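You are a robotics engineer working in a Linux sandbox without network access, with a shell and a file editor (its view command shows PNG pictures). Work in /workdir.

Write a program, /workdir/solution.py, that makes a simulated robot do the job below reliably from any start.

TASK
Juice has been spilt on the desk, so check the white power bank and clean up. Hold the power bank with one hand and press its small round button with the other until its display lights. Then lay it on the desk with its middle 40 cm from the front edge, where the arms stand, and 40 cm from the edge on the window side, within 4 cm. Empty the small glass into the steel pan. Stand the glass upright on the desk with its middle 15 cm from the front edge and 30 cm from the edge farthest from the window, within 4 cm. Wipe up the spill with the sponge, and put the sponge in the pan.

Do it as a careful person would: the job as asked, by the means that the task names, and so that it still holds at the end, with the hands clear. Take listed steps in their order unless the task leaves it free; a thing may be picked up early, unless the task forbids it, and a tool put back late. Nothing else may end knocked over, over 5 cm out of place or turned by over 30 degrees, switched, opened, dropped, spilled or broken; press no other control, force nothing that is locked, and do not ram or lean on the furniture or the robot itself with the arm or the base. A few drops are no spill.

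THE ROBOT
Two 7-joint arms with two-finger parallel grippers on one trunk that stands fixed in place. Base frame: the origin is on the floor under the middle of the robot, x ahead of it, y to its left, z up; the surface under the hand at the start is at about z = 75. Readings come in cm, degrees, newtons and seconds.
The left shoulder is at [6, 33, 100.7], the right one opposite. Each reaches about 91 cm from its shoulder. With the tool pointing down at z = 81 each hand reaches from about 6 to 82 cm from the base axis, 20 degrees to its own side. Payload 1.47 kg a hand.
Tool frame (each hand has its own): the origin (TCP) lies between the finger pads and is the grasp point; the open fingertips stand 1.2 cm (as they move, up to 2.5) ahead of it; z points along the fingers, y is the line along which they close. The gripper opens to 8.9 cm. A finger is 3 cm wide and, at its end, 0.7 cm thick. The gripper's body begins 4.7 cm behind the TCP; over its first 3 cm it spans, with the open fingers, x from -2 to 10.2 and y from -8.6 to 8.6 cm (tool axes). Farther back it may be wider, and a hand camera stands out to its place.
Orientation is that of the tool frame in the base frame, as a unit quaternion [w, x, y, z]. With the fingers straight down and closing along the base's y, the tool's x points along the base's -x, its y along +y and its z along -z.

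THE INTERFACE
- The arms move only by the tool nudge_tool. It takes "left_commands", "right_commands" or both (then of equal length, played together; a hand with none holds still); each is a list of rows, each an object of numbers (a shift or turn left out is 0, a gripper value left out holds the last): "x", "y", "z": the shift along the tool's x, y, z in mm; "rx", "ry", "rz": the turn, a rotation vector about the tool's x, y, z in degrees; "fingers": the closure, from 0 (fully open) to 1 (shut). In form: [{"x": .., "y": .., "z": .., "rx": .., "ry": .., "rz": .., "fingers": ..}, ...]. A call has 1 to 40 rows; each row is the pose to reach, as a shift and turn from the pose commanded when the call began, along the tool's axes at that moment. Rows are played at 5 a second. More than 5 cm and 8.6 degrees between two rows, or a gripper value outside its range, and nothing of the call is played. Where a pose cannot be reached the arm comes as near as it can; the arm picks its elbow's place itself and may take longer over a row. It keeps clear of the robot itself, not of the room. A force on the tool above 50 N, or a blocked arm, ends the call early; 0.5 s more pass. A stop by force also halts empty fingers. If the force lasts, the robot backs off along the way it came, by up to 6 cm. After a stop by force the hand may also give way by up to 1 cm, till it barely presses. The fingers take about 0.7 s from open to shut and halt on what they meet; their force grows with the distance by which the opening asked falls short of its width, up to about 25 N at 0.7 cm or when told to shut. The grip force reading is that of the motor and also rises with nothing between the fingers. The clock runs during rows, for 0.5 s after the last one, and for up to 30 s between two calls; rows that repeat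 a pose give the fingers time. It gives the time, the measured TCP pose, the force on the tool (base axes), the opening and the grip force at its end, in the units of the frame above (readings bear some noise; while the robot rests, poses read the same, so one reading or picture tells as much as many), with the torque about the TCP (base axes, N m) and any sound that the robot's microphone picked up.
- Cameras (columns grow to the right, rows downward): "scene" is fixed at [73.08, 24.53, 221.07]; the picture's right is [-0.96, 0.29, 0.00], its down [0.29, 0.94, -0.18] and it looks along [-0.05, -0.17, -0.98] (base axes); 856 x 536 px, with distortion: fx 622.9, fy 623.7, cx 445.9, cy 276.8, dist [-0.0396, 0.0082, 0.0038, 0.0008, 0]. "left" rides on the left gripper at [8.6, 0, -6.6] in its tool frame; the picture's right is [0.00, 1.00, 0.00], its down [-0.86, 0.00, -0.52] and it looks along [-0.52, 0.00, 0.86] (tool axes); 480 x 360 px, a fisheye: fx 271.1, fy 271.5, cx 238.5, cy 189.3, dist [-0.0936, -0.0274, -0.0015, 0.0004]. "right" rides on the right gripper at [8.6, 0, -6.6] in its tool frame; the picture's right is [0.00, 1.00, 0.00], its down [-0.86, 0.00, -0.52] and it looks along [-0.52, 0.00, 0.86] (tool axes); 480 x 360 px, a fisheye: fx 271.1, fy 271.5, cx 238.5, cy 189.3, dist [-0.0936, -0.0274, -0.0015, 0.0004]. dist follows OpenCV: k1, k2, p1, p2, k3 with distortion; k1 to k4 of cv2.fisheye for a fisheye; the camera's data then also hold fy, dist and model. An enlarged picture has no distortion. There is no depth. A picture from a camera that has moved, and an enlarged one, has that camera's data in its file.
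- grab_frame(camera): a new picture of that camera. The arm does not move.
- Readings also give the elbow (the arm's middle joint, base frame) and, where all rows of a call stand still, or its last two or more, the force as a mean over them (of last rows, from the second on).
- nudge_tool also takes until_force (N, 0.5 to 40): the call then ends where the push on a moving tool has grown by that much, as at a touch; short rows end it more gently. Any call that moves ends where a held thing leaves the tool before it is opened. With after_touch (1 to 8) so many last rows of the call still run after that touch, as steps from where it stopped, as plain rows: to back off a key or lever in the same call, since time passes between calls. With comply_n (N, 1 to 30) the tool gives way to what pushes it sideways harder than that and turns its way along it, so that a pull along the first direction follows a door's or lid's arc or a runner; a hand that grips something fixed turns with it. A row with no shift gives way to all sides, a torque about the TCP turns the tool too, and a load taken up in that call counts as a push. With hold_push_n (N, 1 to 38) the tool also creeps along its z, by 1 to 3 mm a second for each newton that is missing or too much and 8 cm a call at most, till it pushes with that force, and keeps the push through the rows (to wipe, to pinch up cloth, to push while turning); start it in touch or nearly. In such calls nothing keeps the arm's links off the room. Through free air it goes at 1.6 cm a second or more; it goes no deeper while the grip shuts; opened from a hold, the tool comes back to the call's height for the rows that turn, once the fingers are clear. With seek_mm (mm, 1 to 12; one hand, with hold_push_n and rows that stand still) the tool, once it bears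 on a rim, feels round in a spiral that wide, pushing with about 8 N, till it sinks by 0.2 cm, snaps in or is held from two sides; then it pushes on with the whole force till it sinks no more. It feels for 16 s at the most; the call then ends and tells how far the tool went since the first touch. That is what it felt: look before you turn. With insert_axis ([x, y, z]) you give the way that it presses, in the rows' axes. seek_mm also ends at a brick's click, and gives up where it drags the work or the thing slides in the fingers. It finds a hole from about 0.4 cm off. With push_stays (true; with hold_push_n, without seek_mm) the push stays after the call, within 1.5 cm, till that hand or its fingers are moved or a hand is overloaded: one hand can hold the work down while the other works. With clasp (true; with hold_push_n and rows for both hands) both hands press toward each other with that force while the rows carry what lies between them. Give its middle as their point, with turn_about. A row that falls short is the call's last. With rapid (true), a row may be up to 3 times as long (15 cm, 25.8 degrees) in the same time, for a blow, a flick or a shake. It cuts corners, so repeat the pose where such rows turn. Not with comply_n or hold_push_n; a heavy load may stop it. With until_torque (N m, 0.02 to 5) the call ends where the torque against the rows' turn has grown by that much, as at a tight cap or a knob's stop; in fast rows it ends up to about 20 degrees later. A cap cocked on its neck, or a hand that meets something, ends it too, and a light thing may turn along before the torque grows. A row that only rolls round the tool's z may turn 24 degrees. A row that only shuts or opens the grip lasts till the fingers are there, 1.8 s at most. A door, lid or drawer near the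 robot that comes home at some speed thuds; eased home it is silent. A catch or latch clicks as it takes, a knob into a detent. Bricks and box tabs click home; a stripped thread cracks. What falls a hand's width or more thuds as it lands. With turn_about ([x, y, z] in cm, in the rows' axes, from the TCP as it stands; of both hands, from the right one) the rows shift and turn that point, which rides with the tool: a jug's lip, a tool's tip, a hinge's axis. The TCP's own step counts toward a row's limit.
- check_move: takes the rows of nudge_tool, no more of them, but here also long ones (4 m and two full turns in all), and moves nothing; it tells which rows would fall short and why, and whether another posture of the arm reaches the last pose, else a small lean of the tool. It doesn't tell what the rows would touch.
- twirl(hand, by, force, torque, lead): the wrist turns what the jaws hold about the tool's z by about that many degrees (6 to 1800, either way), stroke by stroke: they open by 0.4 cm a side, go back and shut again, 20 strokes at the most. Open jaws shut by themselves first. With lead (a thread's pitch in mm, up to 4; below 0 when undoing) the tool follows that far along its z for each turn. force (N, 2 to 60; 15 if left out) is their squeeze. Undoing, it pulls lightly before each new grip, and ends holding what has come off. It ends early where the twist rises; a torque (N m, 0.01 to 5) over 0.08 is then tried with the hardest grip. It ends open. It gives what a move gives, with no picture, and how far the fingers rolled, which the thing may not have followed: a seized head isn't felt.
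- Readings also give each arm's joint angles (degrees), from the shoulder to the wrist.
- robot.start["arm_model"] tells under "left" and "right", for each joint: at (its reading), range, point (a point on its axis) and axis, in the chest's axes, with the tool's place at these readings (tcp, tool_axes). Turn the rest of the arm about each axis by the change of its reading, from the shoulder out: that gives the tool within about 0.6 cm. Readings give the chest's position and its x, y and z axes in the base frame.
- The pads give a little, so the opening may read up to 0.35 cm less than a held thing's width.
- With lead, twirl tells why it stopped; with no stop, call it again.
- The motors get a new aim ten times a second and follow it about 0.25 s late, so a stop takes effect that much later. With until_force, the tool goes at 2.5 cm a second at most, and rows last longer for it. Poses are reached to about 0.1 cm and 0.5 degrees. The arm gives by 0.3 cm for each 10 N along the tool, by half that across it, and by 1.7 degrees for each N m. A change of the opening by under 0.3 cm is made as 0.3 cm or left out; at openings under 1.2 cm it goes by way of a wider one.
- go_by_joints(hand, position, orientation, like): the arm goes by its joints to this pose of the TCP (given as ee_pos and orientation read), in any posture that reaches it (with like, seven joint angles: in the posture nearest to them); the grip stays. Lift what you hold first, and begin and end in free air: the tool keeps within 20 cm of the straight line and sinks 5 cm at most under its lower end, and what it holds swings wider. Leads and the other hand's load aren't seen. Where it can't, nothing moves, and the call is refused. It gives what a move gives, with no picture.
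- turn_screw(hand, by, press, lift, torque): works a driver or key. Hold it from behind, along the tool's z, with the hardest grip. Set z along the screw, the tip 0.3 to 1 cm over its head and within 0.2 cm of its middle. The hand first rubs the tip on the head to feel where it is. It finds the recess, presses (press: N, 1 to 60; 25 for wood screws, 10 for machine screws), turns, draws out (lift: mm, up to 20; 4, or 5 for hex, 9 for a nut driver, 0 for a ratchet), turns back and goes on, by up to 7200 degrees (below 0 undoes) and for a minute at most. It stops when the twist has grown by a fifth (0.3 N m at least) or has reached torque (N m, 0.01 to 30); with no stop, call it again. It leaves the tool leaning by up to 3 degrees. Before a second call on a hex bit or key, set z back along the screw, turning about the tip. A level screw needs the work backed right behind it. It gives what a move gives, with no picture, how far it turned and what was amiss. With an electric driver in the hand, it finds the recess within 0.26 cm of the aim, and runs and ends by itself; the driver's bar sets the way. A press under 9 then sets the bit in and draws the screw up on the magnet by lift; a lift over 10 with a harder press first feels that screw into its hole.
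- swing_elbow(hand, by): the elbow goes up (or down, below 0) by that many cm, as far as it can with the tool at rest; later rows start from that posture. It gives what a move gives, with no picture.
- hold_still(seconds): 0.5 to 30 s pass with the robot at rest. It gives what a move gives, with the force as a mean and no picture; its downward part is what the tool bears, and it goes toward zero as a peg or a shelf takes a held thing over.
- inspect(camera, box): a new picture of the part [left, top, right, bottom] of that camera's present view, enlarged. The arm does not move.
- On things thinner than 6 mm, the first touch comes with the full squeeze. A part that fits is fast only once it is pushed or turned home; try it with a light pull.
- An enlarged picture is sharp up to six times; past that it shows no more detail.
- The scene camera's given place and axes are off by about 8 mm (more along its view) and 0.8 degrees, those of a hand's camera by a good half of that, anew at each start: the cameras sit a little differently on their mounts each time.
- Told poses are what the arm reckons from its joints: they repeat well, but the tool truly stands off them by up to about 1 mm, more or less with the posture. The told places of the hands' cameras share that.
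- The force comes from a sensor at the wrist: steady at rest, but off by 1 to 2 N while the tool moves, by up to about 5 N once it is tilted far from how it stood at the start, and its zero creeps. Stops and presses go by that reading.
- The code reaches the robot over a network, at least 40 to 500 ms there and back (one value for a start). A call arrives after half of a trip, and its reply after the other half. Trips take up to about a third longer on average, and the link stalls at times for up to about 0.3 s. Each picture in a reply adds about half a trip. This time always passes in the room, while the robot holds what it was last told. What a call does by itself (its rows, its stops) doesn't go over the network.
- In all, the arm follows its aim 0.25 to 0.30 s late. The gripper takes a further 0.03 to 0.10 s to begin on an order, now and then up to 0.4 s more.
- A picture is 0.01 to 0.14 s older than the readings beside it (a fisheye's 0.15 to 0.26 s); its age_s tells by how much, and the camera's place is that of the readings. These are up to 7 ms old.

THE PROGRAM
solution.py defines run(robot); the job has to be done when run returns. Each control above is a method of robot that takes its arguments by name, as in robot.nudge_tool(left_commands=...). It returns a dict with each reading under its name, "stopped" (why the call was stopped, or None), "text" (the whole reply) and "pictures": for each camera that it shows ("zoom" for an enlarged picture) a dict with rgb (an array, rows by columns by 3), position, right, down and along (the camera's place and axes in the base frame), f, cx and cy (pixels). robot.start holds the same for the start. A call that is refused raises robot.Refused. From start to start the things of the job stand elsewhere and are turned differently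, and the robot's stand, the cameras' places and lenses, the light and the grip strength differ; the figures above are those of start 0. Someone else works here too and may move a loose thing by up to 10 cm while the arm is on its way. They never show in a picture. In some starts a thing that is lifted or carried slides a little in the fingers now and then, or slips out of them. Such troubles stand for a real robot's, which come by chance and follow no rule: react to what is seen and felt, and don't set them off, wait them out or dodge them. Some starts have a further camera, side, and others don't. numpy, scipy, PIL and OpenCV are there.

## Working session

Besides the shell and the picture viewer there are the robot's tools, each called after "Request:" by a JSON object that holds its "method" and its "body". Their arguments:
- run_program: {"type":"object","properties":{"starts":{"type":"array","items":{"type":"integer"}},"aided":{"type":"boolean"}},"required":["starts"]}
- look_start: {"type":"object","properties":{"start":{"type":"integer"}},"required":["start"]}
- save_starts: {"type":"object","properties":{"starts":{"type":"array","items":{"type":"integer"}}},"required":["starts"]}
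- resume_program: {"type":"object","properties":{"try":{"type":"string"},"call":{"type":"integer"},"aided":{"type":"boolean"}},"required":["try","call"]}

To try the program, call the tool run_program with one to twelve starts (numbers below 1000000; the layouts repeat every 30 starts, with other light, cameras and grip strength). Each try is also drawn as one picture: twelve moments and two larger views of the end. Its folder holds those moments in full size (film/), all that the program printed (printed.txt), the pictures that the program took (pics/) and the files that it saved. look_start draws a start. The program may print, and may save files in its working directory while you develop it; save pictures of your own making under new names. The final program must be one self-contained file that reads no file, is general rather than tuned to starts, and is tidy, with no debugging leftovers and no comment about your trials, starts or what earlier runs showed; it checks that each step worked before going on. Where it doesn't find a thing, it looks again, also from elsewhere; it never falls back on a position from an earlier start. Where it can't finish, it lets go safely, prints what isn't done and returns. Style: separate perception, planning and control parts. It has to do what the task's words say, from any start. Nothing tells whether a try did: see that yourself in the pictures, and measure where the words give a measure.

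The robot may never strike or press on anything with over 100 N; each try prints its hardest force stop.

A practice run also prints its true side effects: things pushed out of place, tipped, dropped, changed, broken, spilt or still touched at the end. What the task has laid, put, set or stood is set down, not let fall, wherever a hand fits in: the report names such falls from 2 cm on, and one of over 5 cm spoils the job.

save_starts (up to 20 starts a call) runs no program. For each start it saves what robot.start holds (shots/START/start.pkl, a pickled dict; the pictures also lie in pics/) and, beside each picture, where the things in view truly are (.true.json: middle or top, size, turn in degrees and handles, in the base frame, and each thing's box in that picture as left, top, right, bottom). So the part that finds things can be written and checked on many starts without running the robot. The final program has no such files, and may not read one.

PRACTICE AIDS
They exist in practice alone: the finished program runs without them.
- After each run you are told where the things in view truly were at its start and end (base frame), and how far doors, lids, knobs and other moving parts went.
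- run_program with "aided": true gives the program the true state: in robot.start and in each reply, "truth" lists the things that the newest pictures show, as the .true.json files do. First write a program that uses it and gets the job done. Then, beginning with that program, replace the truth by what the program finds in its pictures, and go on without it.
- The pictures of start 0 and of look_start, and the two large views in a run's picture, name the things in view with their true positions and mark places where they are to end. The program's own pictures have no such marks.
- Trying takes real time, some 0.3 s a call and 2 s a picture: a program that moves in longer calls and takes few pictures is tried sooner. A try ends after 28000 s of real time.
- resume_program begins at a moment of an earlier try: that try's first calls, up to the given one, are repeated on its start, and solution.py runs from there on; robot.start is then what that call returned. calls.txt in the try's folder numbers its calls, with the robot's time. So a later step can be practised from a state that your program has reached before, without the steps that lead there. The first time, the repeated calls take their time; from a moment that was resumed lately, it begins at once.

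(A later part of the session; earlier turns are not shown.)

View /workdir/runs/010_start0/film.png

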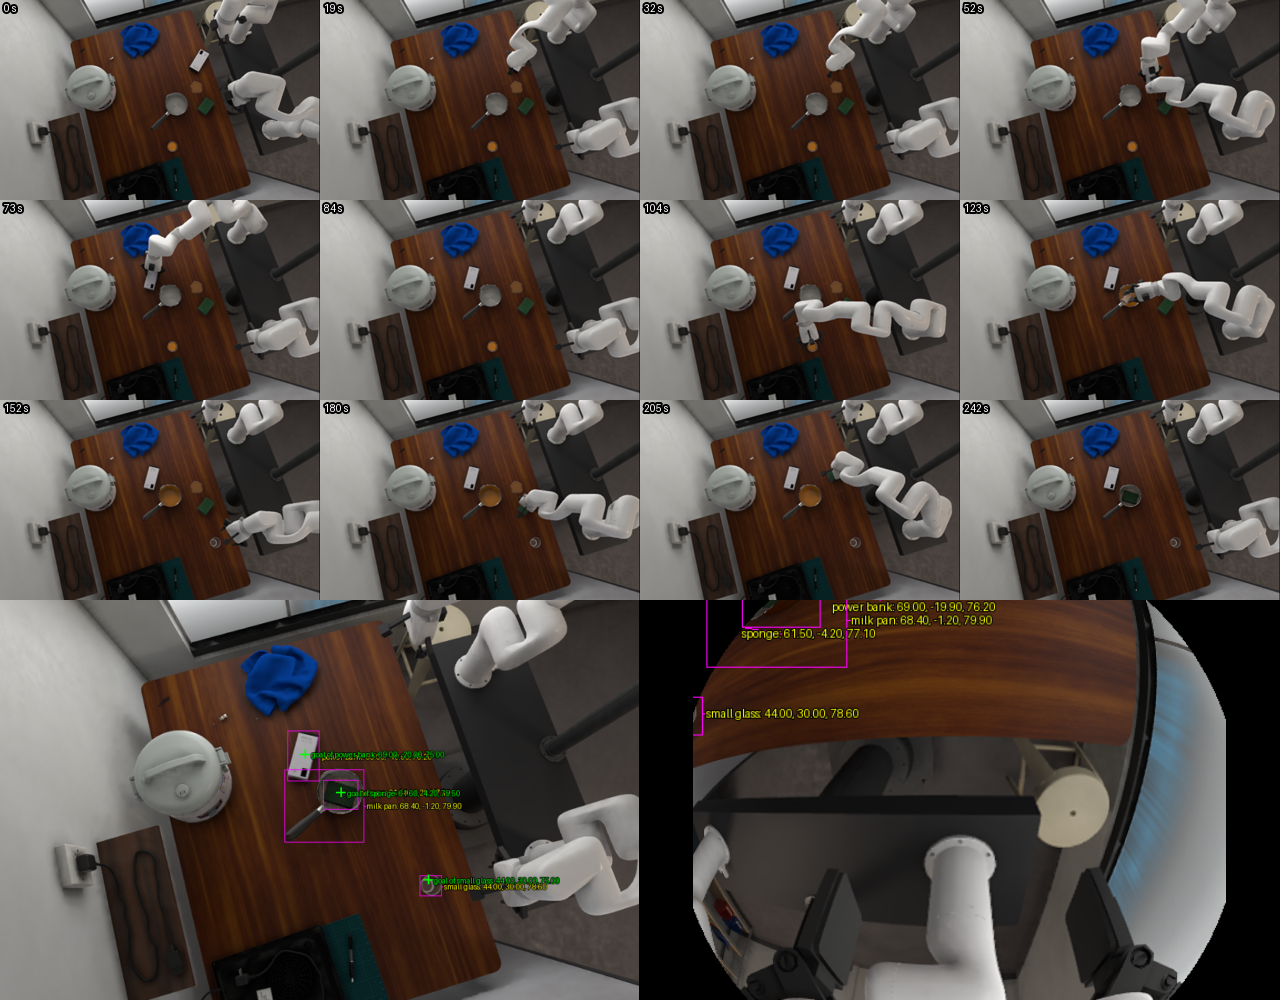

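```bash
cd /workdir/runs/010_start0; ls; cut -c1-175 trace.txt | grep -v PIC | sed 's/check_bank>//; s/empty_glass>//; s/clean_up>//' | sed -n 12,100p
```

```text
calls.txt
film
film.png
log.pkl
pics
printed.txt
solution.py
trace.txt
17 fetch>take nudge r t 26.7 [37.98, -20.65, 77.63] F [0.3, 1.3, 0.8] gap 8.88 0.2 q [26, 16, -1, 130, -8, 61, -10] 
19 fetch>take nudge r t 29.8 [37.98, -20.65, 77.64] F [0.4, 1.3, 1.4] gap 6.6 24.8 q [26, 16, -1, 130, -9, 61, -10] 
20 fetch>take nudge r t 31.5 [37.96, -20.68, 81.63] F [0.4, 1.3, -3.3] gap 6.6 25.3 q [26, 11, 0, 130, -8, 67, -11] 
23 light_display>carry nudge r t 37.9 [46.05, -11.99, 81.75] F [-1.0, 1.0, -4.9] gap 6.6 24.8 q [24, 8, -4, 137, 52, 35, 67] 
24 light_display nudge l t 39.6 [33.02, 33.01, 107.99] F [0.0, -0.3, 0.2] gap 0.0 20.1 q [0, -41, 0, 133, 0, 88, 0] 
25 light_display>travel go_by l t 41.9 [45.62, 16.36, 102.47] F [0.2, -0.2, 0.0] gap 0.0 20.2 q [18, -12, 1, 121, 7, 68, 60] 
26 light_display>travel go_by l t 44.0 [47.42, -5.07, 90.14] F [-0.1, -0.2, -0.2] gap 0.0 20.1 q [38, 16, 2, 110, 12, 47, 122] 
28 light_display>press_button nudge l t 46.1 [47.49, -5.04, 85.64] F [0.2, -0.2, 0.2] gap 0.0 20.3 q [38, 20, 2, 112, 13, 41, 120] 
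   HEARD heard: click
30 light_display>press_button nudge l t 51.5 [47.42, -5.13, 84.1] F [-0.3, -0.3, 1.6] gap 0.0 19.0 q [38, 22, 2, 113, 13, 38, 120] stopped in row 22 (left hand): th
31 light_display>press_button hold_ r t 53.2 [46.02, -12.07, 81.61] F [-0.6, 1.3, -5.5] gap 6.6 24.1 q [24, 9, -4, 137, 51, 35, 68] 
33 light_display>press_button nudge l t 55.0 [47.44, -5.08, 85.63] F [0.1, -0.3, 0.0] gap 0.0 20.1 q [38, 20, 2, 112, 13, 40, 120] 
35 light_display>press_button nudge l t 56.5 [47.47, -5.11, 90.14] F [0.2, -0.2, -0.2] gap 0.0 20.0 q [38, 16, 2, 110, 12, 47, 123] 
36 light_display>park>travel go_by l t 58.7 [45.69, 16.44, 102.46] F [0.1, -0.4, 0.0] gap 0.0 19.4 q [19, -12, 1, 122, 6, 67, 62] 
37 light_display>park>travel go_by l t 60.8 [32.99, 33.01, 108.0] F [0.2, -0.3, 0.0] gap 0.0 19.8 q [0, -41, 0, 133, 0, 88, 0] 
38 light_display nudge l t 62.6 [33.02, 32.98, 108.0] F [0.0, -0.2, 0.1] gap 8.88 0.1 q [0, -41, 0, 133, 0, 88, 0] 
40 put_at_goal>lay>carry nudge r t 66.4 [68.01, -21.67, 81.64] F [-0.7, 0.5, -4.5] gap 6.6 24.8 q [14, 33, -10, 102, 50, 37, 88] 
42 put_at_goal>lay nudge r t 73.5 [67.99, -21.65, 77.65] F [-0.8, 0.2, -3.8] gap 6.6 24.4 q [13, 38, -8, 102, 53, 34, 84] stopped in row 30 (right hand): the force 
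43 put_at_goal>lay>let_go nudge r t 76.0 [68.0, -21.61, 77.73] F [-0.5, 0.5, -0.8] gap 8.88 0.0 q [13, 38, -8, 101, 53, 35, 84] 
44 put_at_goal>lay>let_go nudge r t 78.5 [68.0, -21.7, 86.71] F [-1.0, 0.7, -0.6] gap 8.88 0.1 q [15, 28, -12, 102, 45, 42, 94] 
45 put_at_goal>locate>look_at>travel go_by r t 81.3 [63.73, -21.11, 95.48] F [-0.8, 0.3, -1.1] gap 8.88 0.1 q [13, 9, -1, 116, 0, 31, 0] 
47 put_at_goal>park>travel go_by r t 83.7 [32.99, -33.0, 107.98] F [-0.5, 0.5, -0.3] gap 8.88 0.0 q [0, -41, 0, 133, 0, 87, 0] 
48 locate>look_at>travel go_by l t 85.8 [57.13, -1.23, 95.52] F [-0.2, -0.2, 0.3] gap 8.88 0.1 q [34, 14, 0, 110, 0, 33, 0] 
50 fetch>park>travel go_by l t 88.2 [32.96, 33.03, 108.03] F [-0.4, -0.2, 0.3] gap 8.88 0.0 q [0, -41, 0, 133, 0, 88, 0] 
51 fetch>locate>look_at>travel go_by l t 90.3 [63.46, 25.74, 95.48] F [-0.2, -0.2, -0.1] gap 8.88 0.1 q [4, 8, 4, 118, -1, 32, 1] 
53 fetch>take>travel go_by l t 92.1 [63.42, 25.77, 102.0] F [-0.1, -0.5, 0.4] gap 8.88 0.0 q [4, 4, 4, 112, 0, 42, 0] 
54 fetch>take>travel go_by l t 94.3 [67.04, 24.37, 92.74] F [-0.1, -0.3, 0.3] gap 8.88 0.0 q [14, 32, 2, 82, -26, 70, 62] 
55 fetch>take>travel go_by l t 96.5 [68.79, 24.68, 88.94] F [-0.2, -0.2, 0.6] gap 8.88 0.1 q [27, 59, -3, 53, -49, 97, 122] 
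57 fetch>take nudge l t 97.6 [68.79, 24.69, 88.93] F [-0.2, -0.1, 0.5] gap 8.88 0.0 q [27, 59, -3, 53, -49, 97, 122] 
58 fetch>take nudge l t 100.0 [68.77, 24.73, 84.98] F [-0.2, -0.2, 0.8] gap 8.88 0.0 q [27, 62, -3, 54, -48, 95, 124] 
60 fetch>take nudge l t 101.2 [68.89, 24.69, 84.91] F [-0.3, -0.4, 0.6] gap 8.88 0.0 q [27, 63, -3, 53, -48, 95, 124] 
61 fetch>take nudge l t 104.0 [68.78, 24.7, 80.01] F [-0.4, -0.2, 0.7] gap 8.88 0.0 q [27, 68, -3, 51, -48, 93, 127] 
63 fetch>take nudge l t 107.1 [68.78, 24.74, 80.04] F [-0.2, -0.2, 0.6] gap 5.6 25.0 q [27, 68, -3, 52, -48, 92, 128] 
64 fetch>take nudge l t 108.8 [68.82, 24.73, 83.99] F [-0.3, -0.3, -0.9] gap 5.6 24.5 q [27, 64, -4, 53, -47, 94, 125] 
67 pour>bring_over_pan>carry nudge l t 114.2 [61.96, 0.15, 89.91] F [-0.3, -0.1, -1.2] gap 5.6 24.9 q [31, 23, 4, 113, -109, 28, 127] 
69 pour nudge l t 123.2 [63.28, -2.31, 90.86] F [-0.2, -0.3, -0.6] gap 5.52 23.0 q [47, 27, -8, 112, -125, 42, 20] 
70 pour hold_ r t 125.9 [32.99, -33.02, 108.01] F [-0.4, 0.4, -0.4] gap 8.88 0.1 q [0, -41, 0, 133, 0, 88, 0] 
72 pour nudge l t 131.8 [62.06, 0.14, 89.86] F [-0.1, -0.5, -0.8] gap 5.52 22.9 q [29, 23, 6, 112, -110, 28, 127] 
75 put_at_goal>lay>carry nudge l t 136.6 [43.85, 29.57, 84.0] F [-0.2, -0.5, -0.1] gap 5.52 23.0 q [29, 12, 4, 137, -59, 72, 150] 
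77 put_at_goal>lay nudge l t 143.6 [43.91, 29.64, 79.94] F [-0.2, -0.6, 0.5] gap 5.52 22.9 q [29, 19, 3, 136, -61, 69, 155] stopped in row 30 (left hand): the forc
78 put_at_goal>lay>let_go nudge l t 146.6 [43.91, 29.65, 79.94] F [-0.2, -0.3, 0.6] gap 8.88 0.0 q [29, 19, 3, 136, -61, 69, 155] 
79 put_at_goal>lay>let_go nudge l t 149.1 [43.86, 29.66, 88.91] F [-0.6, 0.0, 0.1] gap 8.88 0.1 q [29, 5, 4, 137, -56, 76, 143] 
80 put_at_goal>locate>look_at>travel go_by l t 151.9 [38.98, 28.2, 95.55] F [0.0, -0.5, 0.1] gap 8.88 0.2 q [14, -42, 1, 161, -18, 44, 46] 
82 put_at_goal>park>travel go_by l t 154.1 [32.99, 33.05, 108.07] F [0.1, -0.4, -0.1] gap 8.88 0.1 q [0, -41, 0, 133, 0, 88, 0] 
83 locate>look_at>travel go_by l t 156.2 [57.09, -1.26, 95.54] F [-0.3, -0.6, 0.0] gap 8.88 0.1 q [33, 14, 0, 110, 0, 33, 0] 
85 locate>look_at>travel go_by l t 158.0 [39.27, -3.08, 95.56] F [-0.3, -0.3, 0.0] gap 8.88 0.1 q [46, -9, 2, 137, 0, 28, 0] 
87 fetch>park>travel go_by l t 160.4 [33.03, 33.02, 108.04] F [-0.2, -0.4, -0.1] gap 8.88 0.0 q [0, -41, 0, 133, 0, 88, 0] 
88 fetch>locate>look_at>travel go_by l t 164.7 [37.34, 10.52, 95.54] F [-0.3, -0.4, 0.0] gap 8.88 0.0 q [35, -31, 1, 156, 1, 32, 0] 
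90 fetch>take>travel go_by l t 168.4 [41.65, 7.42, 87.32] F [-0.2, -0.5, 0.0] gap 8.88 0.1 q [33, 2, 2, 132, 0, 47, 71] 
92 fetch>take nudge l t 169.7 [41.78, 7.4, 87.31] F [0.0, -0.5, 0.1] gap 8.88 0.1 q [33, 2, 2, 131, 0, 47, 71] 
93 fetch>take nudge l t 172.2 [41.69, 7.37, 83.25] F [-0.2, -0.2, 0.1] gap 8.88 0.1 q [33, 6, 2, 134, 0, 39, 71] 
95 fetch>take nudge l t 173.4 [41.7, 7.35, 83.28] F [-0.1, -0.5, -0.1] gap 8.88 0.0 q [33, 6, 2, 134, -1, 39, 72] 
96 fetch>take nudge l t 176.1 [41.66, 7.43, 78.34] F [-0.1, -0.5, 0.0] gap 8.88 0.1 q [33, 13, 2, 135, -1, 32, 72] 
98 fetch>take nudge l t 179.7 [41.7, 7.36, 78.61] F [-0.3, -0.2, 4.7] gap 4.4 8.6 q [33, 13, 2, 135, -1, 32, 72] 
99 fetch>take nudge l t 182.0 [41.71, 7.43, 82.37] F [0.1, -0.4, 0.0] gap 4.4 6.2 q [33, 8, 3, 134, 0, 38, 71] 
102 wipe>carry nudge l t 185.1 [42.98, -7.03, 82.24] F [-0.1, -0.4, -0.1] gap 4.4 7.0 q [40, 25, 8, 110, -4, 46, 50] 
104 wipe>bear_down nudge l t 189.9 [43.06, -7.02, 79.02] F [-0.1, -0.4, 1.3] gap 4.44 7.2 q [41, 28, 7, 110, -5, 42, 51] stopped in row 19 (left hand): the force on t
105 wipe>bear_down nudge l t 191.3 [43.03, -7.0, 78.72] F [0.1, -0.3, 4.2] gap 4.44 8.1 q [41, 28, 7, 111, -6, 41, 51] 
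106 wipe>bear_down nudge l t 192.4 [43.03, -7.01, 78.53] F [-0.1, -0.2, 5.4] gap 4.48 8.0 q [40, 28, 7, 111, -5, 40, 50] 
107 wipe nudge l t 198.6 [44.57, -10.26, 78.42] F [-0.2, 3.2, 5.3] gap 4.48 8.4 q [42, 35, 7, 100, -6, 46, 52] 
108 wipe nudge l t 204.7 [41.5, -13.96, 78.49] F [0.0, 2.7, 5.0] gap 4.48 8.4 q [46, 36, 8, 99, -6, 46, 57] 
109 wipe nudge l t 209.2 [43.02, -7.02, 78.48] F [-0.2, 2.8, 4.6] gap 4.44 8.3 q [40, 29, 7, 110, -5, 42, 51] 
110 wipe nudge l t 210.5 [42.87, -7.21, 82.0] F [-0.1, -0.5, -0.4] gap 4.4 5.9 q [40, 25, 8, 109, -4, 46, 50] 
112 wipe>carry nudge l t 214.5 [37.95, -1.44, 92.21] F [0.0, -0.4, -0.4] gap 4.4 6.8 q [35, -3, 12, 131, 1, 43, -1] 
115 stow_sponge>bring_over_pan>carry nudge l t 218.2 [61.65, -4.2, 88.81] F [-0.3, -0.2, -0.1] gap 4.4 6.7 q [30, 45, 5, 66, -4, 70, 2] 
117 stow_sponge nudge l t 227.0 [61.51, -4.19, 79.57] F [-0.6, -0.2, 1.2] gap 4.4 7.3 q [31, 51, 5, 70, -4, 59, 2] 
118 stow_sponge nudge l t 230.6 [61.48, -4.18, 79.53] F [-0.4, -0.3, 0.1] gap 6.84 0.1 q [31, 51, 5, 70, -4, 59, 2] 
119 stow_sponge nudge l t 232.1 [61.49, -4.18, 80.53] F [-0.3, -0.4, -0.1] gap 6.84 0.0 q [31, 50, 5, 70, -4, 60, 2] 
120 stow_sponge>let_go nudge l t 234.7 [61.5, -4.19, 80.52] F [-0.2, -0.3, -0.1] gap 7.84 0.0 q [31, 50, 5, 70, -4, 60, 2] 
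121 stow_sponge>let_go nudge l t 237.3 [61.48, -4.21, 89.53] F [-0.3, -0.1, -0.1] gap 7.84 0.3 q [31, 45, 5, 64, -4, 72, 2] 
122 stow_sponge>locate>look_at>travel go_by l t 239.2 [57.05, -1.26, 95.58] F [-0.3, -0.1, -0.2] gap 7.84 0.1 q [31, 14, 3, 110, -2, 33, 1] 
124 stow_sponge>park>travel go_by l t 241.5 [32.98, 33.05, 107.98] F [-0.1, -0.3, -0.1] gap 7.84 0.1 q [0, -41, 0, 133, 0, 87, 0] 
```

Request:
{"method": "run_program", "body": {"starts": [1,2,3,4,13,16,17,21,23,27,28,12], "aided": true}}

```text
start 1: the program ran to its end; ended at 254 s after 128 calls; force stops 0; side effects: none; picture: runs/011_start1/film.png
truly, at the start (base frame, cm): power bank middle [42.3, -41.0, 76.2], turned -160.0 degrees; repair desk top [72.2, 0.0, 75.0], turned -90.0 degrees; small glass middle [33.9, 27.0, 78.6], turned 1.0 degrees; milk pan middle [81.9, 13.1, 79.9], turned -5.0 degrees; sponge middle [33.9, 10.8, 76.6]; spare pan top [74.5, 14.1, 75.5], turned -5.0 degrees
truly, at the end (base frame, cm): power bank middle [69.0, -20.0, 76.2], turned -150.0 degrees; power bank button middle [74.6, -18.4, 77.5], slid to -0.0 (shut 0.0, open 0.1); repair desk top [72.2, 0.0, 75.0], turned -90.0 degrees; small glass middle [44.2, 30.1, 78.6], turned -46.0 degrees; milk pan middle [81.9, 13.1, 79.9], turned -5.0 degrees; sponge middle [74.7, 14.1, 77.1]; spare pan top [74.5, 14.1, 75.5], turned -5.0 degrees
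truly, parts that move: lid latch turns from 0 (shut) to 60 (open) degrees: -0 at the start, -0 to -0 on the way, -0 at the end; power bank button slides from 0 (shut) to 1 (open) mm: -0 at the start, -0 to 0.7 on the way, -0 at the end; cook lever slides from 0 (shut) to 12 (open) mm: -0 at the start, -0 to -0 on the way, -0 at the end; rice cooker lid turns from 0 (shut) to 93 (open) degrees: -0 at the start, -0 to -0 on the way, -0 at the end; pen button slides from 0 (shut) to 5 (open) mm: -0 at the start, -0 to -0 on the way, -0 at the end
The job is done.
sim time 254.3 calls 128 pics 35

start 2: the program ran to its end; ended at 254 s after 127 calls; force stops 0; side effects: none; picture: runs/011_start2/film.png
truly, at the start (base frame, cm): power bank middle [45.3, -38.0, 76.2], turned 45.0 degrees; repair desk top [77.2, 0.0, 75.0], turned -90.0 degrees; small glass middle [39.7, 47.4, 78.6], turned -23.0 degrees; milk pan middle [63.2, 9.1, 79.9], turned 90.0 degrees; sponge middle [42.2, 17.5, 76.6]; spare pan top [62.8, 1.6, 75.5], turned 90.0 degrees
truly, at the end (base frame, cm): power bank middle [74.1, -20.1, 76.2], turned -135.0 degrees; power bank button middle [79.0, -17.1, 77.5], slid to -0.0 (shut 0.0, open 0.1); repair desk top [77.2, 0.0, 75.0], turned -90.0 degrees; small glass middle [49.0, 30.0, 78.6], turned -68.0 degrees; milk pan middle [63.2, 9.1, 79.9], turned 90.0 degrees; sponge middle [62.8, 1.5, 77.1]; spare pan top [62.8, 1.6, 75.5], turned 90.0 degrees
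truly, parts that move: lid latch turns from 0 (shut) to 60 (open) degrees: -0 at the start, -0 to -0 on the way, -0 at the end; power bank button slides from 0 (shut) to 1 (open) mm: -0 at the start, -0 to 0.2 on the way, -0 at the end; rice cooker lid turns from 0 (shut) to 93 (open) degrees: -0 at the start, -0 to -0 on the way, -0 at the end; cook lever slides from 0 (shut) to 12 (open) mm: -0 at the start, -0 to -0 on the way, -0 at the end; pen button slides from 0 (shut) to 5 (open) mm: -0 at the start, -0 to -0 on the way, -0 at the end
The job is done.
sim time 254.0 calls 127 pics 35

start 3: the program ran to its end; ended at 243 s after 128 calls; force stops 0; side effects: none; picture: runs/011_start3/film.png
truly, at the start (base frame, cm): power bank middle [46.1, -39.6, 76.2], turned 178.0 degrees; repair desk top [82.2, 0.0, 75.0], turned -90.0 degrees; small glass middle [44.9, 31.0, 78.6], turned -178.0 degrees; milk pan middle [95.6, 11.7, 79.9], turned 42.0 degrees; sponge middle [65.1, -4.6, 76.6]; spare pan top [89.8, 7.0, 75.5], turned 42.0 degrees
truly, at the end (base frame, cm): power bank middle [79.1, -20.1, 76.2], turned -120.0 degrees; power bank button middle [83.1, -15.8, 77.5], slid to -0.0 (shut 0.0, open 0.1); repair desk top [82.2, 0.0, 75.0], turned -90.0 degrees; small glass middle [54.1, 30.1, 78.6], turned -176.0 degrees; milk pan middle [95.2, 11.7, 79.9], turned 39.0 degrees; sponge middle [89.9, 7.0, 77.1]; spare pan top [89.2, 7.2, 75.5], turned 39.0 degrees
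truly, parts that move: power bank button slides from 0 (shut) to 1 (open) mm: -0 at the start, -0 to 0.3 on the way, -0 at the end; lid latch turns from 0 (shut) to 60 (open) degrees: -0 at the start, -0 to -0 on the way, -0 at the end; rice cooker lid turns from 0 (shut) to 93 (open) degrees: -0 at the start, -0 to -0 on the way, -0 at the end; cook lever slides from 0 (shut) to 12 (open) mm: -0 at the start, -0 to -0 on the way, -0 at the end; pen button slides from 0 (shut) to 5 (open) mm: -0 at the start, -0 to -0 on the way, -0 at the end
The job is done.
sim time 242.9 calls 128 pics 35

start 4: the program ran to its end; ended at 244 s after 127 calls; force stops 0; side effects: none; picture: runs/011_start4/film.png
truly, at the start (base frame, cm): power bank middle [59.8, -16.6, 76.2], turned 8.0 degrees; power bank button middle [54.1, -16.0, 77.5], slid to -0.0 (shut 0.0, open 0.1); repair desk top [77.2, 0.0, 75.0], turned -90.0 degrees; small glass middle [56.5, 17.4, 78.6], turned 154.0 degrees; milk pan middle [96.9, 16.7, 79.9], turned 22.0 degrees; sponge middle [39.8, 27.6, 76.6]; spare pan top [89.8, 14.2, 75.5], turned 22.0 degrees
truly, at the end (base frame, cm): power bank middle [74.1, -20.0, 76.2], turned -136.0 degrees; power bank button middle [79.1, -17.1, 77.5], slid to -0.0 (shut 0.0, open 0.1); repair desk top [77.2, 0.0, 75.0], turned -90.0 degrees; small glass middle [49.0, 30.0, 78.6], turned 3.0 degrees; milk pan middle [96.3, 16.7, 79.9], turned 21.0 degrees; sponge middle [89.6, 14.2, 77.1]; spare pan top [89.2, 14.3, 75.5], turned 21.0 degrees
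truly, parts that move: power bank button slides from 0 (shut) to 1 (open) mm: -0 at the start, -0 to 0.4 on the way, -0 at the end; lid latch turns from 0 (shut) to 60 (open) degrees: -0 at the start, -0 to -0 on the way, -0 at the end; cook lever slides from 0 (shut) to 12 (open) mm: -0 at the start, -0 to -0 on the way, -0 at the end; rice cooker lid turns from 0 (shut) to 93 (open) degrees: -0 at the start, -0 to -0 on the way, -0 at the end; pen button slides from 0 (shut) to 5 (open) mm: -0 at the start, -0 to -0 on the way, -0 at the end
The job is done.
sim time 244.1 calls 127 pics 35

start 13: the program ran to its end; ended at 258 s after 121 calls; force stops 0; side effects: none; picture: runs/011_start13/film.png
truly, at the start (base frame, cm): power bank middle [58.7, -20.6, 76.2], turned -176.0 degrees; power bank button middle [64.5, -21.6, 77.5], slid to -0.0 (shut 0.0, open 0.1); repair desk top [72.2, 0.0, 75.0], turned -90.0 degrees; small glass middle [51.0, 41.5, 78.6], turned 118.0 degrees; milk pan middle [65.4, 7.8, 79.9], turned -51.0 degrees; sponge middle [35.0, 18.3, 76.6]; spare pan top [60.9, 13.8, 75.5], turned -51.0 degrees
truly, at the end (base frame, cm): power bank middle [69.0, -20.0, 76.2], turned -135.0 degrees; power bank button middle [74.0, -17.0, 77.5], slid to -0.0 (shut 0.0, open 0.1); repair desk top [72.2, 0.0, 75.0], turned -90.0 degrees; small glass middle [44.1, 30.0, 78.6], turned 103.0 degrees; milk pan middle [65.4, 7.8, 79.9], turned -51.0 degrees; sponge middle [60.8, 13.8, 77.1]; spare pan top [60.9, 13.8, 75.5], turned -51.0 degrees
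truly, parts that move: power bank button slides from 0 (shut) to 1 (open) mm: -0 at the start, -0 to 0.3 on the way, -0 at the end; lid latch turns from 0 (shut) to 60 (open) degrees: -0 at the start, -0 to -0 on the way, -0 at the end; cook lever slides from 0 (shut) to 12 (open) mm: -0 at the start, -0 to -0 on the way, -0 at the end; rice cooker lid turns from 0 (shut) to 93 (open) degrees: -0 at the start, -0 to -0 on the way, -0 at the end; pen button slides from 0 (shut) to 5 (open) mm: -0 at the start, -0 to -0 on the way, -0 at the end
The job is done.
sim time 257.4 calls 121 pics 35

start 16: the program ran to its end; ended at 325 s after 178 calls; force stops 0; side effects: none; picture: runs/011_start16/film.png
truly, at the start (base frame, cm): power bank middle [71.6, -4.0, 76.2], turned -5.0 degrees; repair desk top [77.2, 5.0, 75.0], turned -90.0 degrees; small glass middle [51.7, 46.6, 78.6], turned 16.0 degrees; milk pan middle [86.7, 19.0, 79.9], turned 39.0 degrees; sponge middle [52.1, 17.2, 76.6]; spare pan top [80.7, 14.5, 75.5], turned 39.0 degrees
truly, at the end (base frame, cm): power bank middle [74.0, -15.0, 76.2], turned -135.0 degrees; power bank button middle [79.0, -12.0, 77.5], slid to -0.0 (shut 0.0, open 0.1); repair desk top [77.2, 5.0, 75.0], turned -90.0 degrees; small glass middle [49.0, 35.0, 78.6], turned 1.0 degrees; milk pan middle [86.7, 19.0, 79.9], turned 39.0 degrees; sponge middle [80.5, 14.4, 77.1]; spare pan top [80.7, 14.5, 75.5], turned 39.0 degrees
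truly, parts that move: lid latch turns from 0 (shut) to 60 (open) degrees: -0 at the start, -0 to -0 on the way, -0 at the end; cook lever slides from 0 (shut) to 12 (open) mm: -0 at the start, -0 to -0 on the way, -0 at the end; rice cooker lid turns from 0 (shut) to 93 (open) degrees: -0 at the start, -0 to -0 on the way, -0 at the end; power bank button slides from 0 (shut) to 1 (open) mm: -0 at the start, -0 to 0.5 on the way, -0 at the end; pen button slides from 0 (shut) to 5 (open) mm: -0 at the start, -0 to -0 on the way, -0 at the end
Setback: the right hand was stopped: stopped in row 5 (right hand): the held thing left the tool; the commanded pose is now the measured one.
Setback: the right hand was stopped: stopped in row 1 (right hand): the held thing left the tool; the commanded pose is now the measured one.
The job is done.
sim time 325.1 calls 178 pics 50

start 17: the program ran to its end; ended at 295 s after 133 calls; force stops 0; side effects: none; picture: runs/011_start17/film.png
truly, at the start (base frame, cm): power bank middle [40.4, -29.9, 76.2], turned -34.0 degrees; repair desk top [72.2, -5.0, 75.0], turned -90.0 degrees; small glass middle [35.4, 38.0, 78.6], turned -9.0 degrees; milk pan middle [86.1, 8.9, 79.9], turned 93.0 degrees; sponge middle [59.0, -8.0, 76.6]; spare pan top [86.1, 1.4, 75.5], turned 93.0 degrees
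truly, at the end (base frame, cm): power bank middle [69.0, -25.0, 76.2], turned -135.0 degrees; power bank button middle [73.9, -22.0, 77.5], slid to -0.0 (shut 0.0, open 0.1); repair desk top [72.2, -5.0, 75.0], turned -90.0 degrees; small glass middle [44.1, 24.9, 78.6], turned -39.0 degrees; milk pan middle [85.6, 8.7, 79.9], turned 91.0 degrees; sponge middle [85.9, 1.4, 77.1]; spare pan top [85.4, 1.2, 75.5], turned 91.0 degrees
truly, parts that move: lid latch turns from 0 (shut) to 60 (open) degrees: -0 at the start, -0 to -0 on the way, -0 at the end; power bank button slides from 0 (shut) to 1 (open) mm: -0 at the start, -0 to 0.3 on the way, -0 at the end; rice cooker lid turns from 0 (shut) to 93 (open) degrees: -0 at the start, -0 to -0 on the way, -0 at the end; cook lever slides from 0 (shut) to 12 (open) mm: -0 at the start, -0 to -0 on the way, -0 at the end; pen button slides from 0 (shut) to 5 (open) mm: -0 at the start, -0 to -0 on the way, -0 at the end
Setback: the left arm has no free way.
While clearing up: the left arm has no free way.
Setback: the left arm has no free way.
While clearing up: the left arm has no free way.
Setback: the left arm has no free way.
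While clearing up: the left arm has no free way.
Setback: the left arm has no free way.
While clearing up: the left arm has no free way.
Not done: emptying the glass and standing it.
sim time 294.4 calls 133 pics 37

start 21: the program ran to its end; ended at 266 s after 127 calls; force stops 0; side effects: none; picture: runs/011_start21/film.png
truly, at the start (base frame, cm): power bank middle [51.4, -31.1, 76.2], turned -66.0 degrees; power bank button middle [50.4, -25.3, 77.5], slid to -0.0 (shut 0.0, open 0.1); repair desk top [77.2, -5.0, 75.0], turned -90.0 degrees; small glass middle [53.4, 47.7, 78.6], turned -68.0 degrees; milk pan middle [83.5, 6.1, 79.9], turned -173.0 degrees; sponge middle [61.6, 12.6, 76.6]; spare pan top [91.0, 6.6, 75.5], turned -173.0 degrees
truly, at the end (base frame, cm): power bank middle [74.1, -24.9, 76.2], turned -134.0 degrees; power bank button middle [79.0, -21.9, 77.5], slid to -0.0 (shut 0.0, open 0.1); repair desk top [77.2, -5.0, 75.0], turned -90.0 degrees; small glass middle [49.1, 25.0, 78.6], turned -82.0 degrees; milk pan middle [82.7, 5.9, 79.9], turned -170.0 degrees; sponge middle [90.8, 6.9, 77.1]; spare pan top [90.2, 6.8, 75.5], turned -170.0 degrees
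truly, parts that move: power bank button slides from 0 (shut) to 1 (open) mm: -0 at the start, -0 to 0.3 on the way, -0 at the end; lid latch turns from 0 (shut) to 60 (open) degrees: -0 at the start, -0 to -0 on the way, -0 at the end; cook lever slides from 0 (shut) to 12 (open) mm: -0 at the start, -0 to -0 on the way, -0 at the end; rice cooker lid turns from 0 (shut) to 93 (open) degrees: -0 at the start, -0 to -0 on the way, -0 at the end; pen button slides from 0 (shut) to 5 (open) mm: -0 at the start, -0 to -0 on the way, -0 at the end
The job is done.
sim time 265.7 calls 127 pics 35

start 23: the program ran to its end; ended at 241 s after 125 calls; force stops 0; side effects: none; picture: runs/011_start23/film.png
truly, at the start (base frame, cm): power bank middle [65.3, -24.4, 76.2], turned 144.0 degrees; repair desk top [77.2, 0.0, 75.0], turned -90.0 degrees; small glass middle [57.9, 33.0, 78.6], turned 108.0 degrees; milk pan middle [84.0, 5.9, 79.9], turned -96.0 degrees; sponge middle [64.1, 1.1, 76.6]; spare pan top [85.1, 13.3, 75.5], turned -96.0 degrees
truly, at the end (base frame, cm): power bank middle [74.0, -20.0, 76.2], turned -150.0 degrees; power bank button middle [79.6, -18.4, 77.5], slid to -0.0 (shut 0.0, open 0.1); repair desk top [77.2, 0.0, 75.0], turned -90.0 degrees; small glass middle [48.9, 29.8, 78.6], turned 78.0 degrees; milk pan middle [84.0, 5.9, 79.9], turned -95.0 degrees; sponge middle [85.4, 13.2, 77.1]; spare pan top [85.0, 13.3, 75.5], turned -95.0 degrees
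truly, parts that move: lid latch turns from 0 (shut) to 60 (open) degrees: -0 at the start, -0 to -0 on the way, -0 at the end; power bank button slides from 0 (shut) to 1 (open) mm: -0 at the start, -0 to 0.2 on the way, -0 at the end; cook lever slides from 0 (shut) to 12 (open) mm: -0 at the start, -0 to -0 on the way, -0 at the end; rice cooker lid turns from 0 (shut) to 93 (open) degrees: -0 at the start, -0 to -0 on the way, -0 at the end; pen button slides from 0 (shut) to 5 (open) mm: -0 at the start, -0 to -0 on the way, -0 at the end
The job is done.
sim time 240.8 calls 125 pics 35

start 27: the program ran to its end; ended at 371 s after 170 calls; force stops 0; side effects: none; picture: runs/011_start27/film.png
truly, at the start (base frame, cm): power bank middle [72.4, -25.7, 76.2], turned -8.0 degrees; repair desk top [82.2, 0.0, 75.0], turned -90.0 degrees; small glass middle [62.4, 52.8, 78.6], turned 90.0 degrees; milk pan middle [77.7, 0.4, 79.9], turned -168.0 degrees; sponge middle [48.8, 18.5, 76.6]; spare pan top [85.1, 1.6, 75.5], turned -168.0 degrees
truly, at the end (base frame, cm): power bank middle [79.0, -20.0, 76.2], turned -135.0 degrees; power bank button middle [84.1, -17.0, 77.5], slid to -0.0 (shut 0.0, open 0.1); repair desk top [82.2, 0.0, 75.0], turned -90.0 degrees; small glass middle [54.0, 29.9, 78.6], turned -60.0 degrees; milk pan middle [77.4, 0.2, 79.9], turned -168.0 degrees; sponge middle [84.7, 1.7, 77.1]; spare pan top [84.8, 1.4, 75.5], turned -168.0 degrees
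truly, parts that move: lid latch turns from 0 (shut) to 60 (open) degrees: -0 at the start, -0 to -0 on the way, -0 at the end; power bank button slides from 0 (shut) to 1 (open) mm: -0 at the start, -0 to 0.5 on the way, -0 at the end; cook lever slides from 0 (shut) to 12 (open) mm: -0 at the start, -0 to -0 on the way, -0 at the end; rice cooker lid turns from 0 (shut) to 93 (open) degrees: -0 at the start, -0 to -0 on the way, -0 at the end; pen button slides from 0 (shut) to 5 (open) mm: -0 at the start, -0 to -0 on the way, -0 at the end
Setback: the left hand was stopped: stopped in row 18 (left hand): the arm was blocked (forearm on something outside); the commanded pose is now the measured one.
The job is done.
sim time 370.6 calls 170 pics 47

start 28: the program ran to its end; ended at 279 s after 126 calls; force stops 0; side effects: none; picture: runs/011_start28/film.png
truly, at the start (base frame, cm): power bank middle [62.0, -1.4, 76.2], turned 116.0 degrees; repair desk top [77.2, 0.0, 75.0], turned -90.0 degrees; small glass middle [50.6, 47.0, 78.6], turned 101.0 degrees; milk pan middle [69.9, 19.7, 79.9], turned -172.0 degrees; sponge middle [39.3, 29.6, 76.6]; spare pan top [77.4, 20.5, 75.5], turned -172.0 degrees
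truly, at the end (base frame, cm): power bank middle [74.0, -20.1, 76.2], turned -135.0 degrees; power bank button middle [79.0, -17.1, 77.5], slid to -0.0 (shut 0.0, open 0.1); repair desk top [77.2, 0.0, 75.0], turned -90.0 degrees; small glass middle [49.0, 29.9, 78.6], turned 42.0 degrees; milk pan middle [69.9, 19.7, 79.9], turned -172.0 degrees; sponge middle [77.3, 20.6, 77.1]; spare pan top [77.4, 20.5, 75.5], turned -172.0 degrees
truly, parts that move: lid latch turns from 0 (shut) to 60 (open) degrees: -0 at the start, -0 to -0 on the way, -0 at the end; power bank button slides from 0 (shut) to 1 (open) mm: -0 at the start, -0 to 0.4 on the way, -0 at the end; cook lever slides from 0 (shut) to 12 (open) mm: -0 at the start, -0 to -0 on the way, -0 at the end; rice cooker lid turns from 0 (shut) to 93 (open) degrees: -0 at the start, -0 to -0 on the way, -0 at the end; pen button slides from 0 (shut) to 5 (open) mm: -0 at the start, -0 to -0 on the way, -0 at the end
The job is done.
sim time 279.2 calls 126 pics 35

start 12: the program ran to its end; ended at 243 s after 123 calls; force stops 0; side effects: none; picture: runs/011_start12/film.png
truly, at the start (base frame, cm): power bank middle [55.9, -31.9, 76.2], turned -105.0 degrees; power bank button middle [58.7, -26.8, 77.5], slid to -0.0 (shut 0.0, open 0.1); repair desk top [72.2, -15.0, 75.0], turned -90.0 degrees; small glass middle [60.3, 35.1, 78.6], turned -48.0 degrees; milk pan middle [87.7, -10.3, 79.9], turned -5.0 degrees; sponge middle [56.0, 11.1, 76.6]; spare pan top [80.3, -9.3, 75.5], turned -5.0 degrees
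truly, at the end (base frame, cm): power bank middle [69.0, -35.0, 76.2], turned -135.0 degrees; power bank button middle [74.0, -32.0, 77.5], slid to -0.0 (shut 0.0, open 0.1); repair desk top [72.2, -15.0, 75.0], turned -90.0 degrees; small glass middle [44.0, 15.0, 78.6], turned -47.0 degrees; milk pan middle [87.7, -10.3, 79.9], turned -5.0 degrees; sponge middle [80.4, -9.2, 77.1]; spare pan top [80.3, -9.3, 75.5], turned -5.0 degrees
truly, parts that move: power bank button slides from 0 (shut) to 1 (open) mm: -0 at the start, -0 to 0.3 on the way, -0 at the end; lid latch turns from 0 (shut) to 60 (open) degrees: -0 at the start, -0 to -0 on the way, -0 at the end; cook lever slides from 0 (shut) to 12 (open) mm: -0 at the start, -0 to -0 on the way, -0 at the end; rice cooker lid turns from 0 (shut) to 93 (open) degrees: -0 at the start, -0 to -0 on the way, -0 at the end; pen button slides from 0 (shut) to 5 (open) mm: -0 at the start, -0 to -0 on the way, -0 at the end
The job is done.
sim time 242.8 calls 123 pics 35
```

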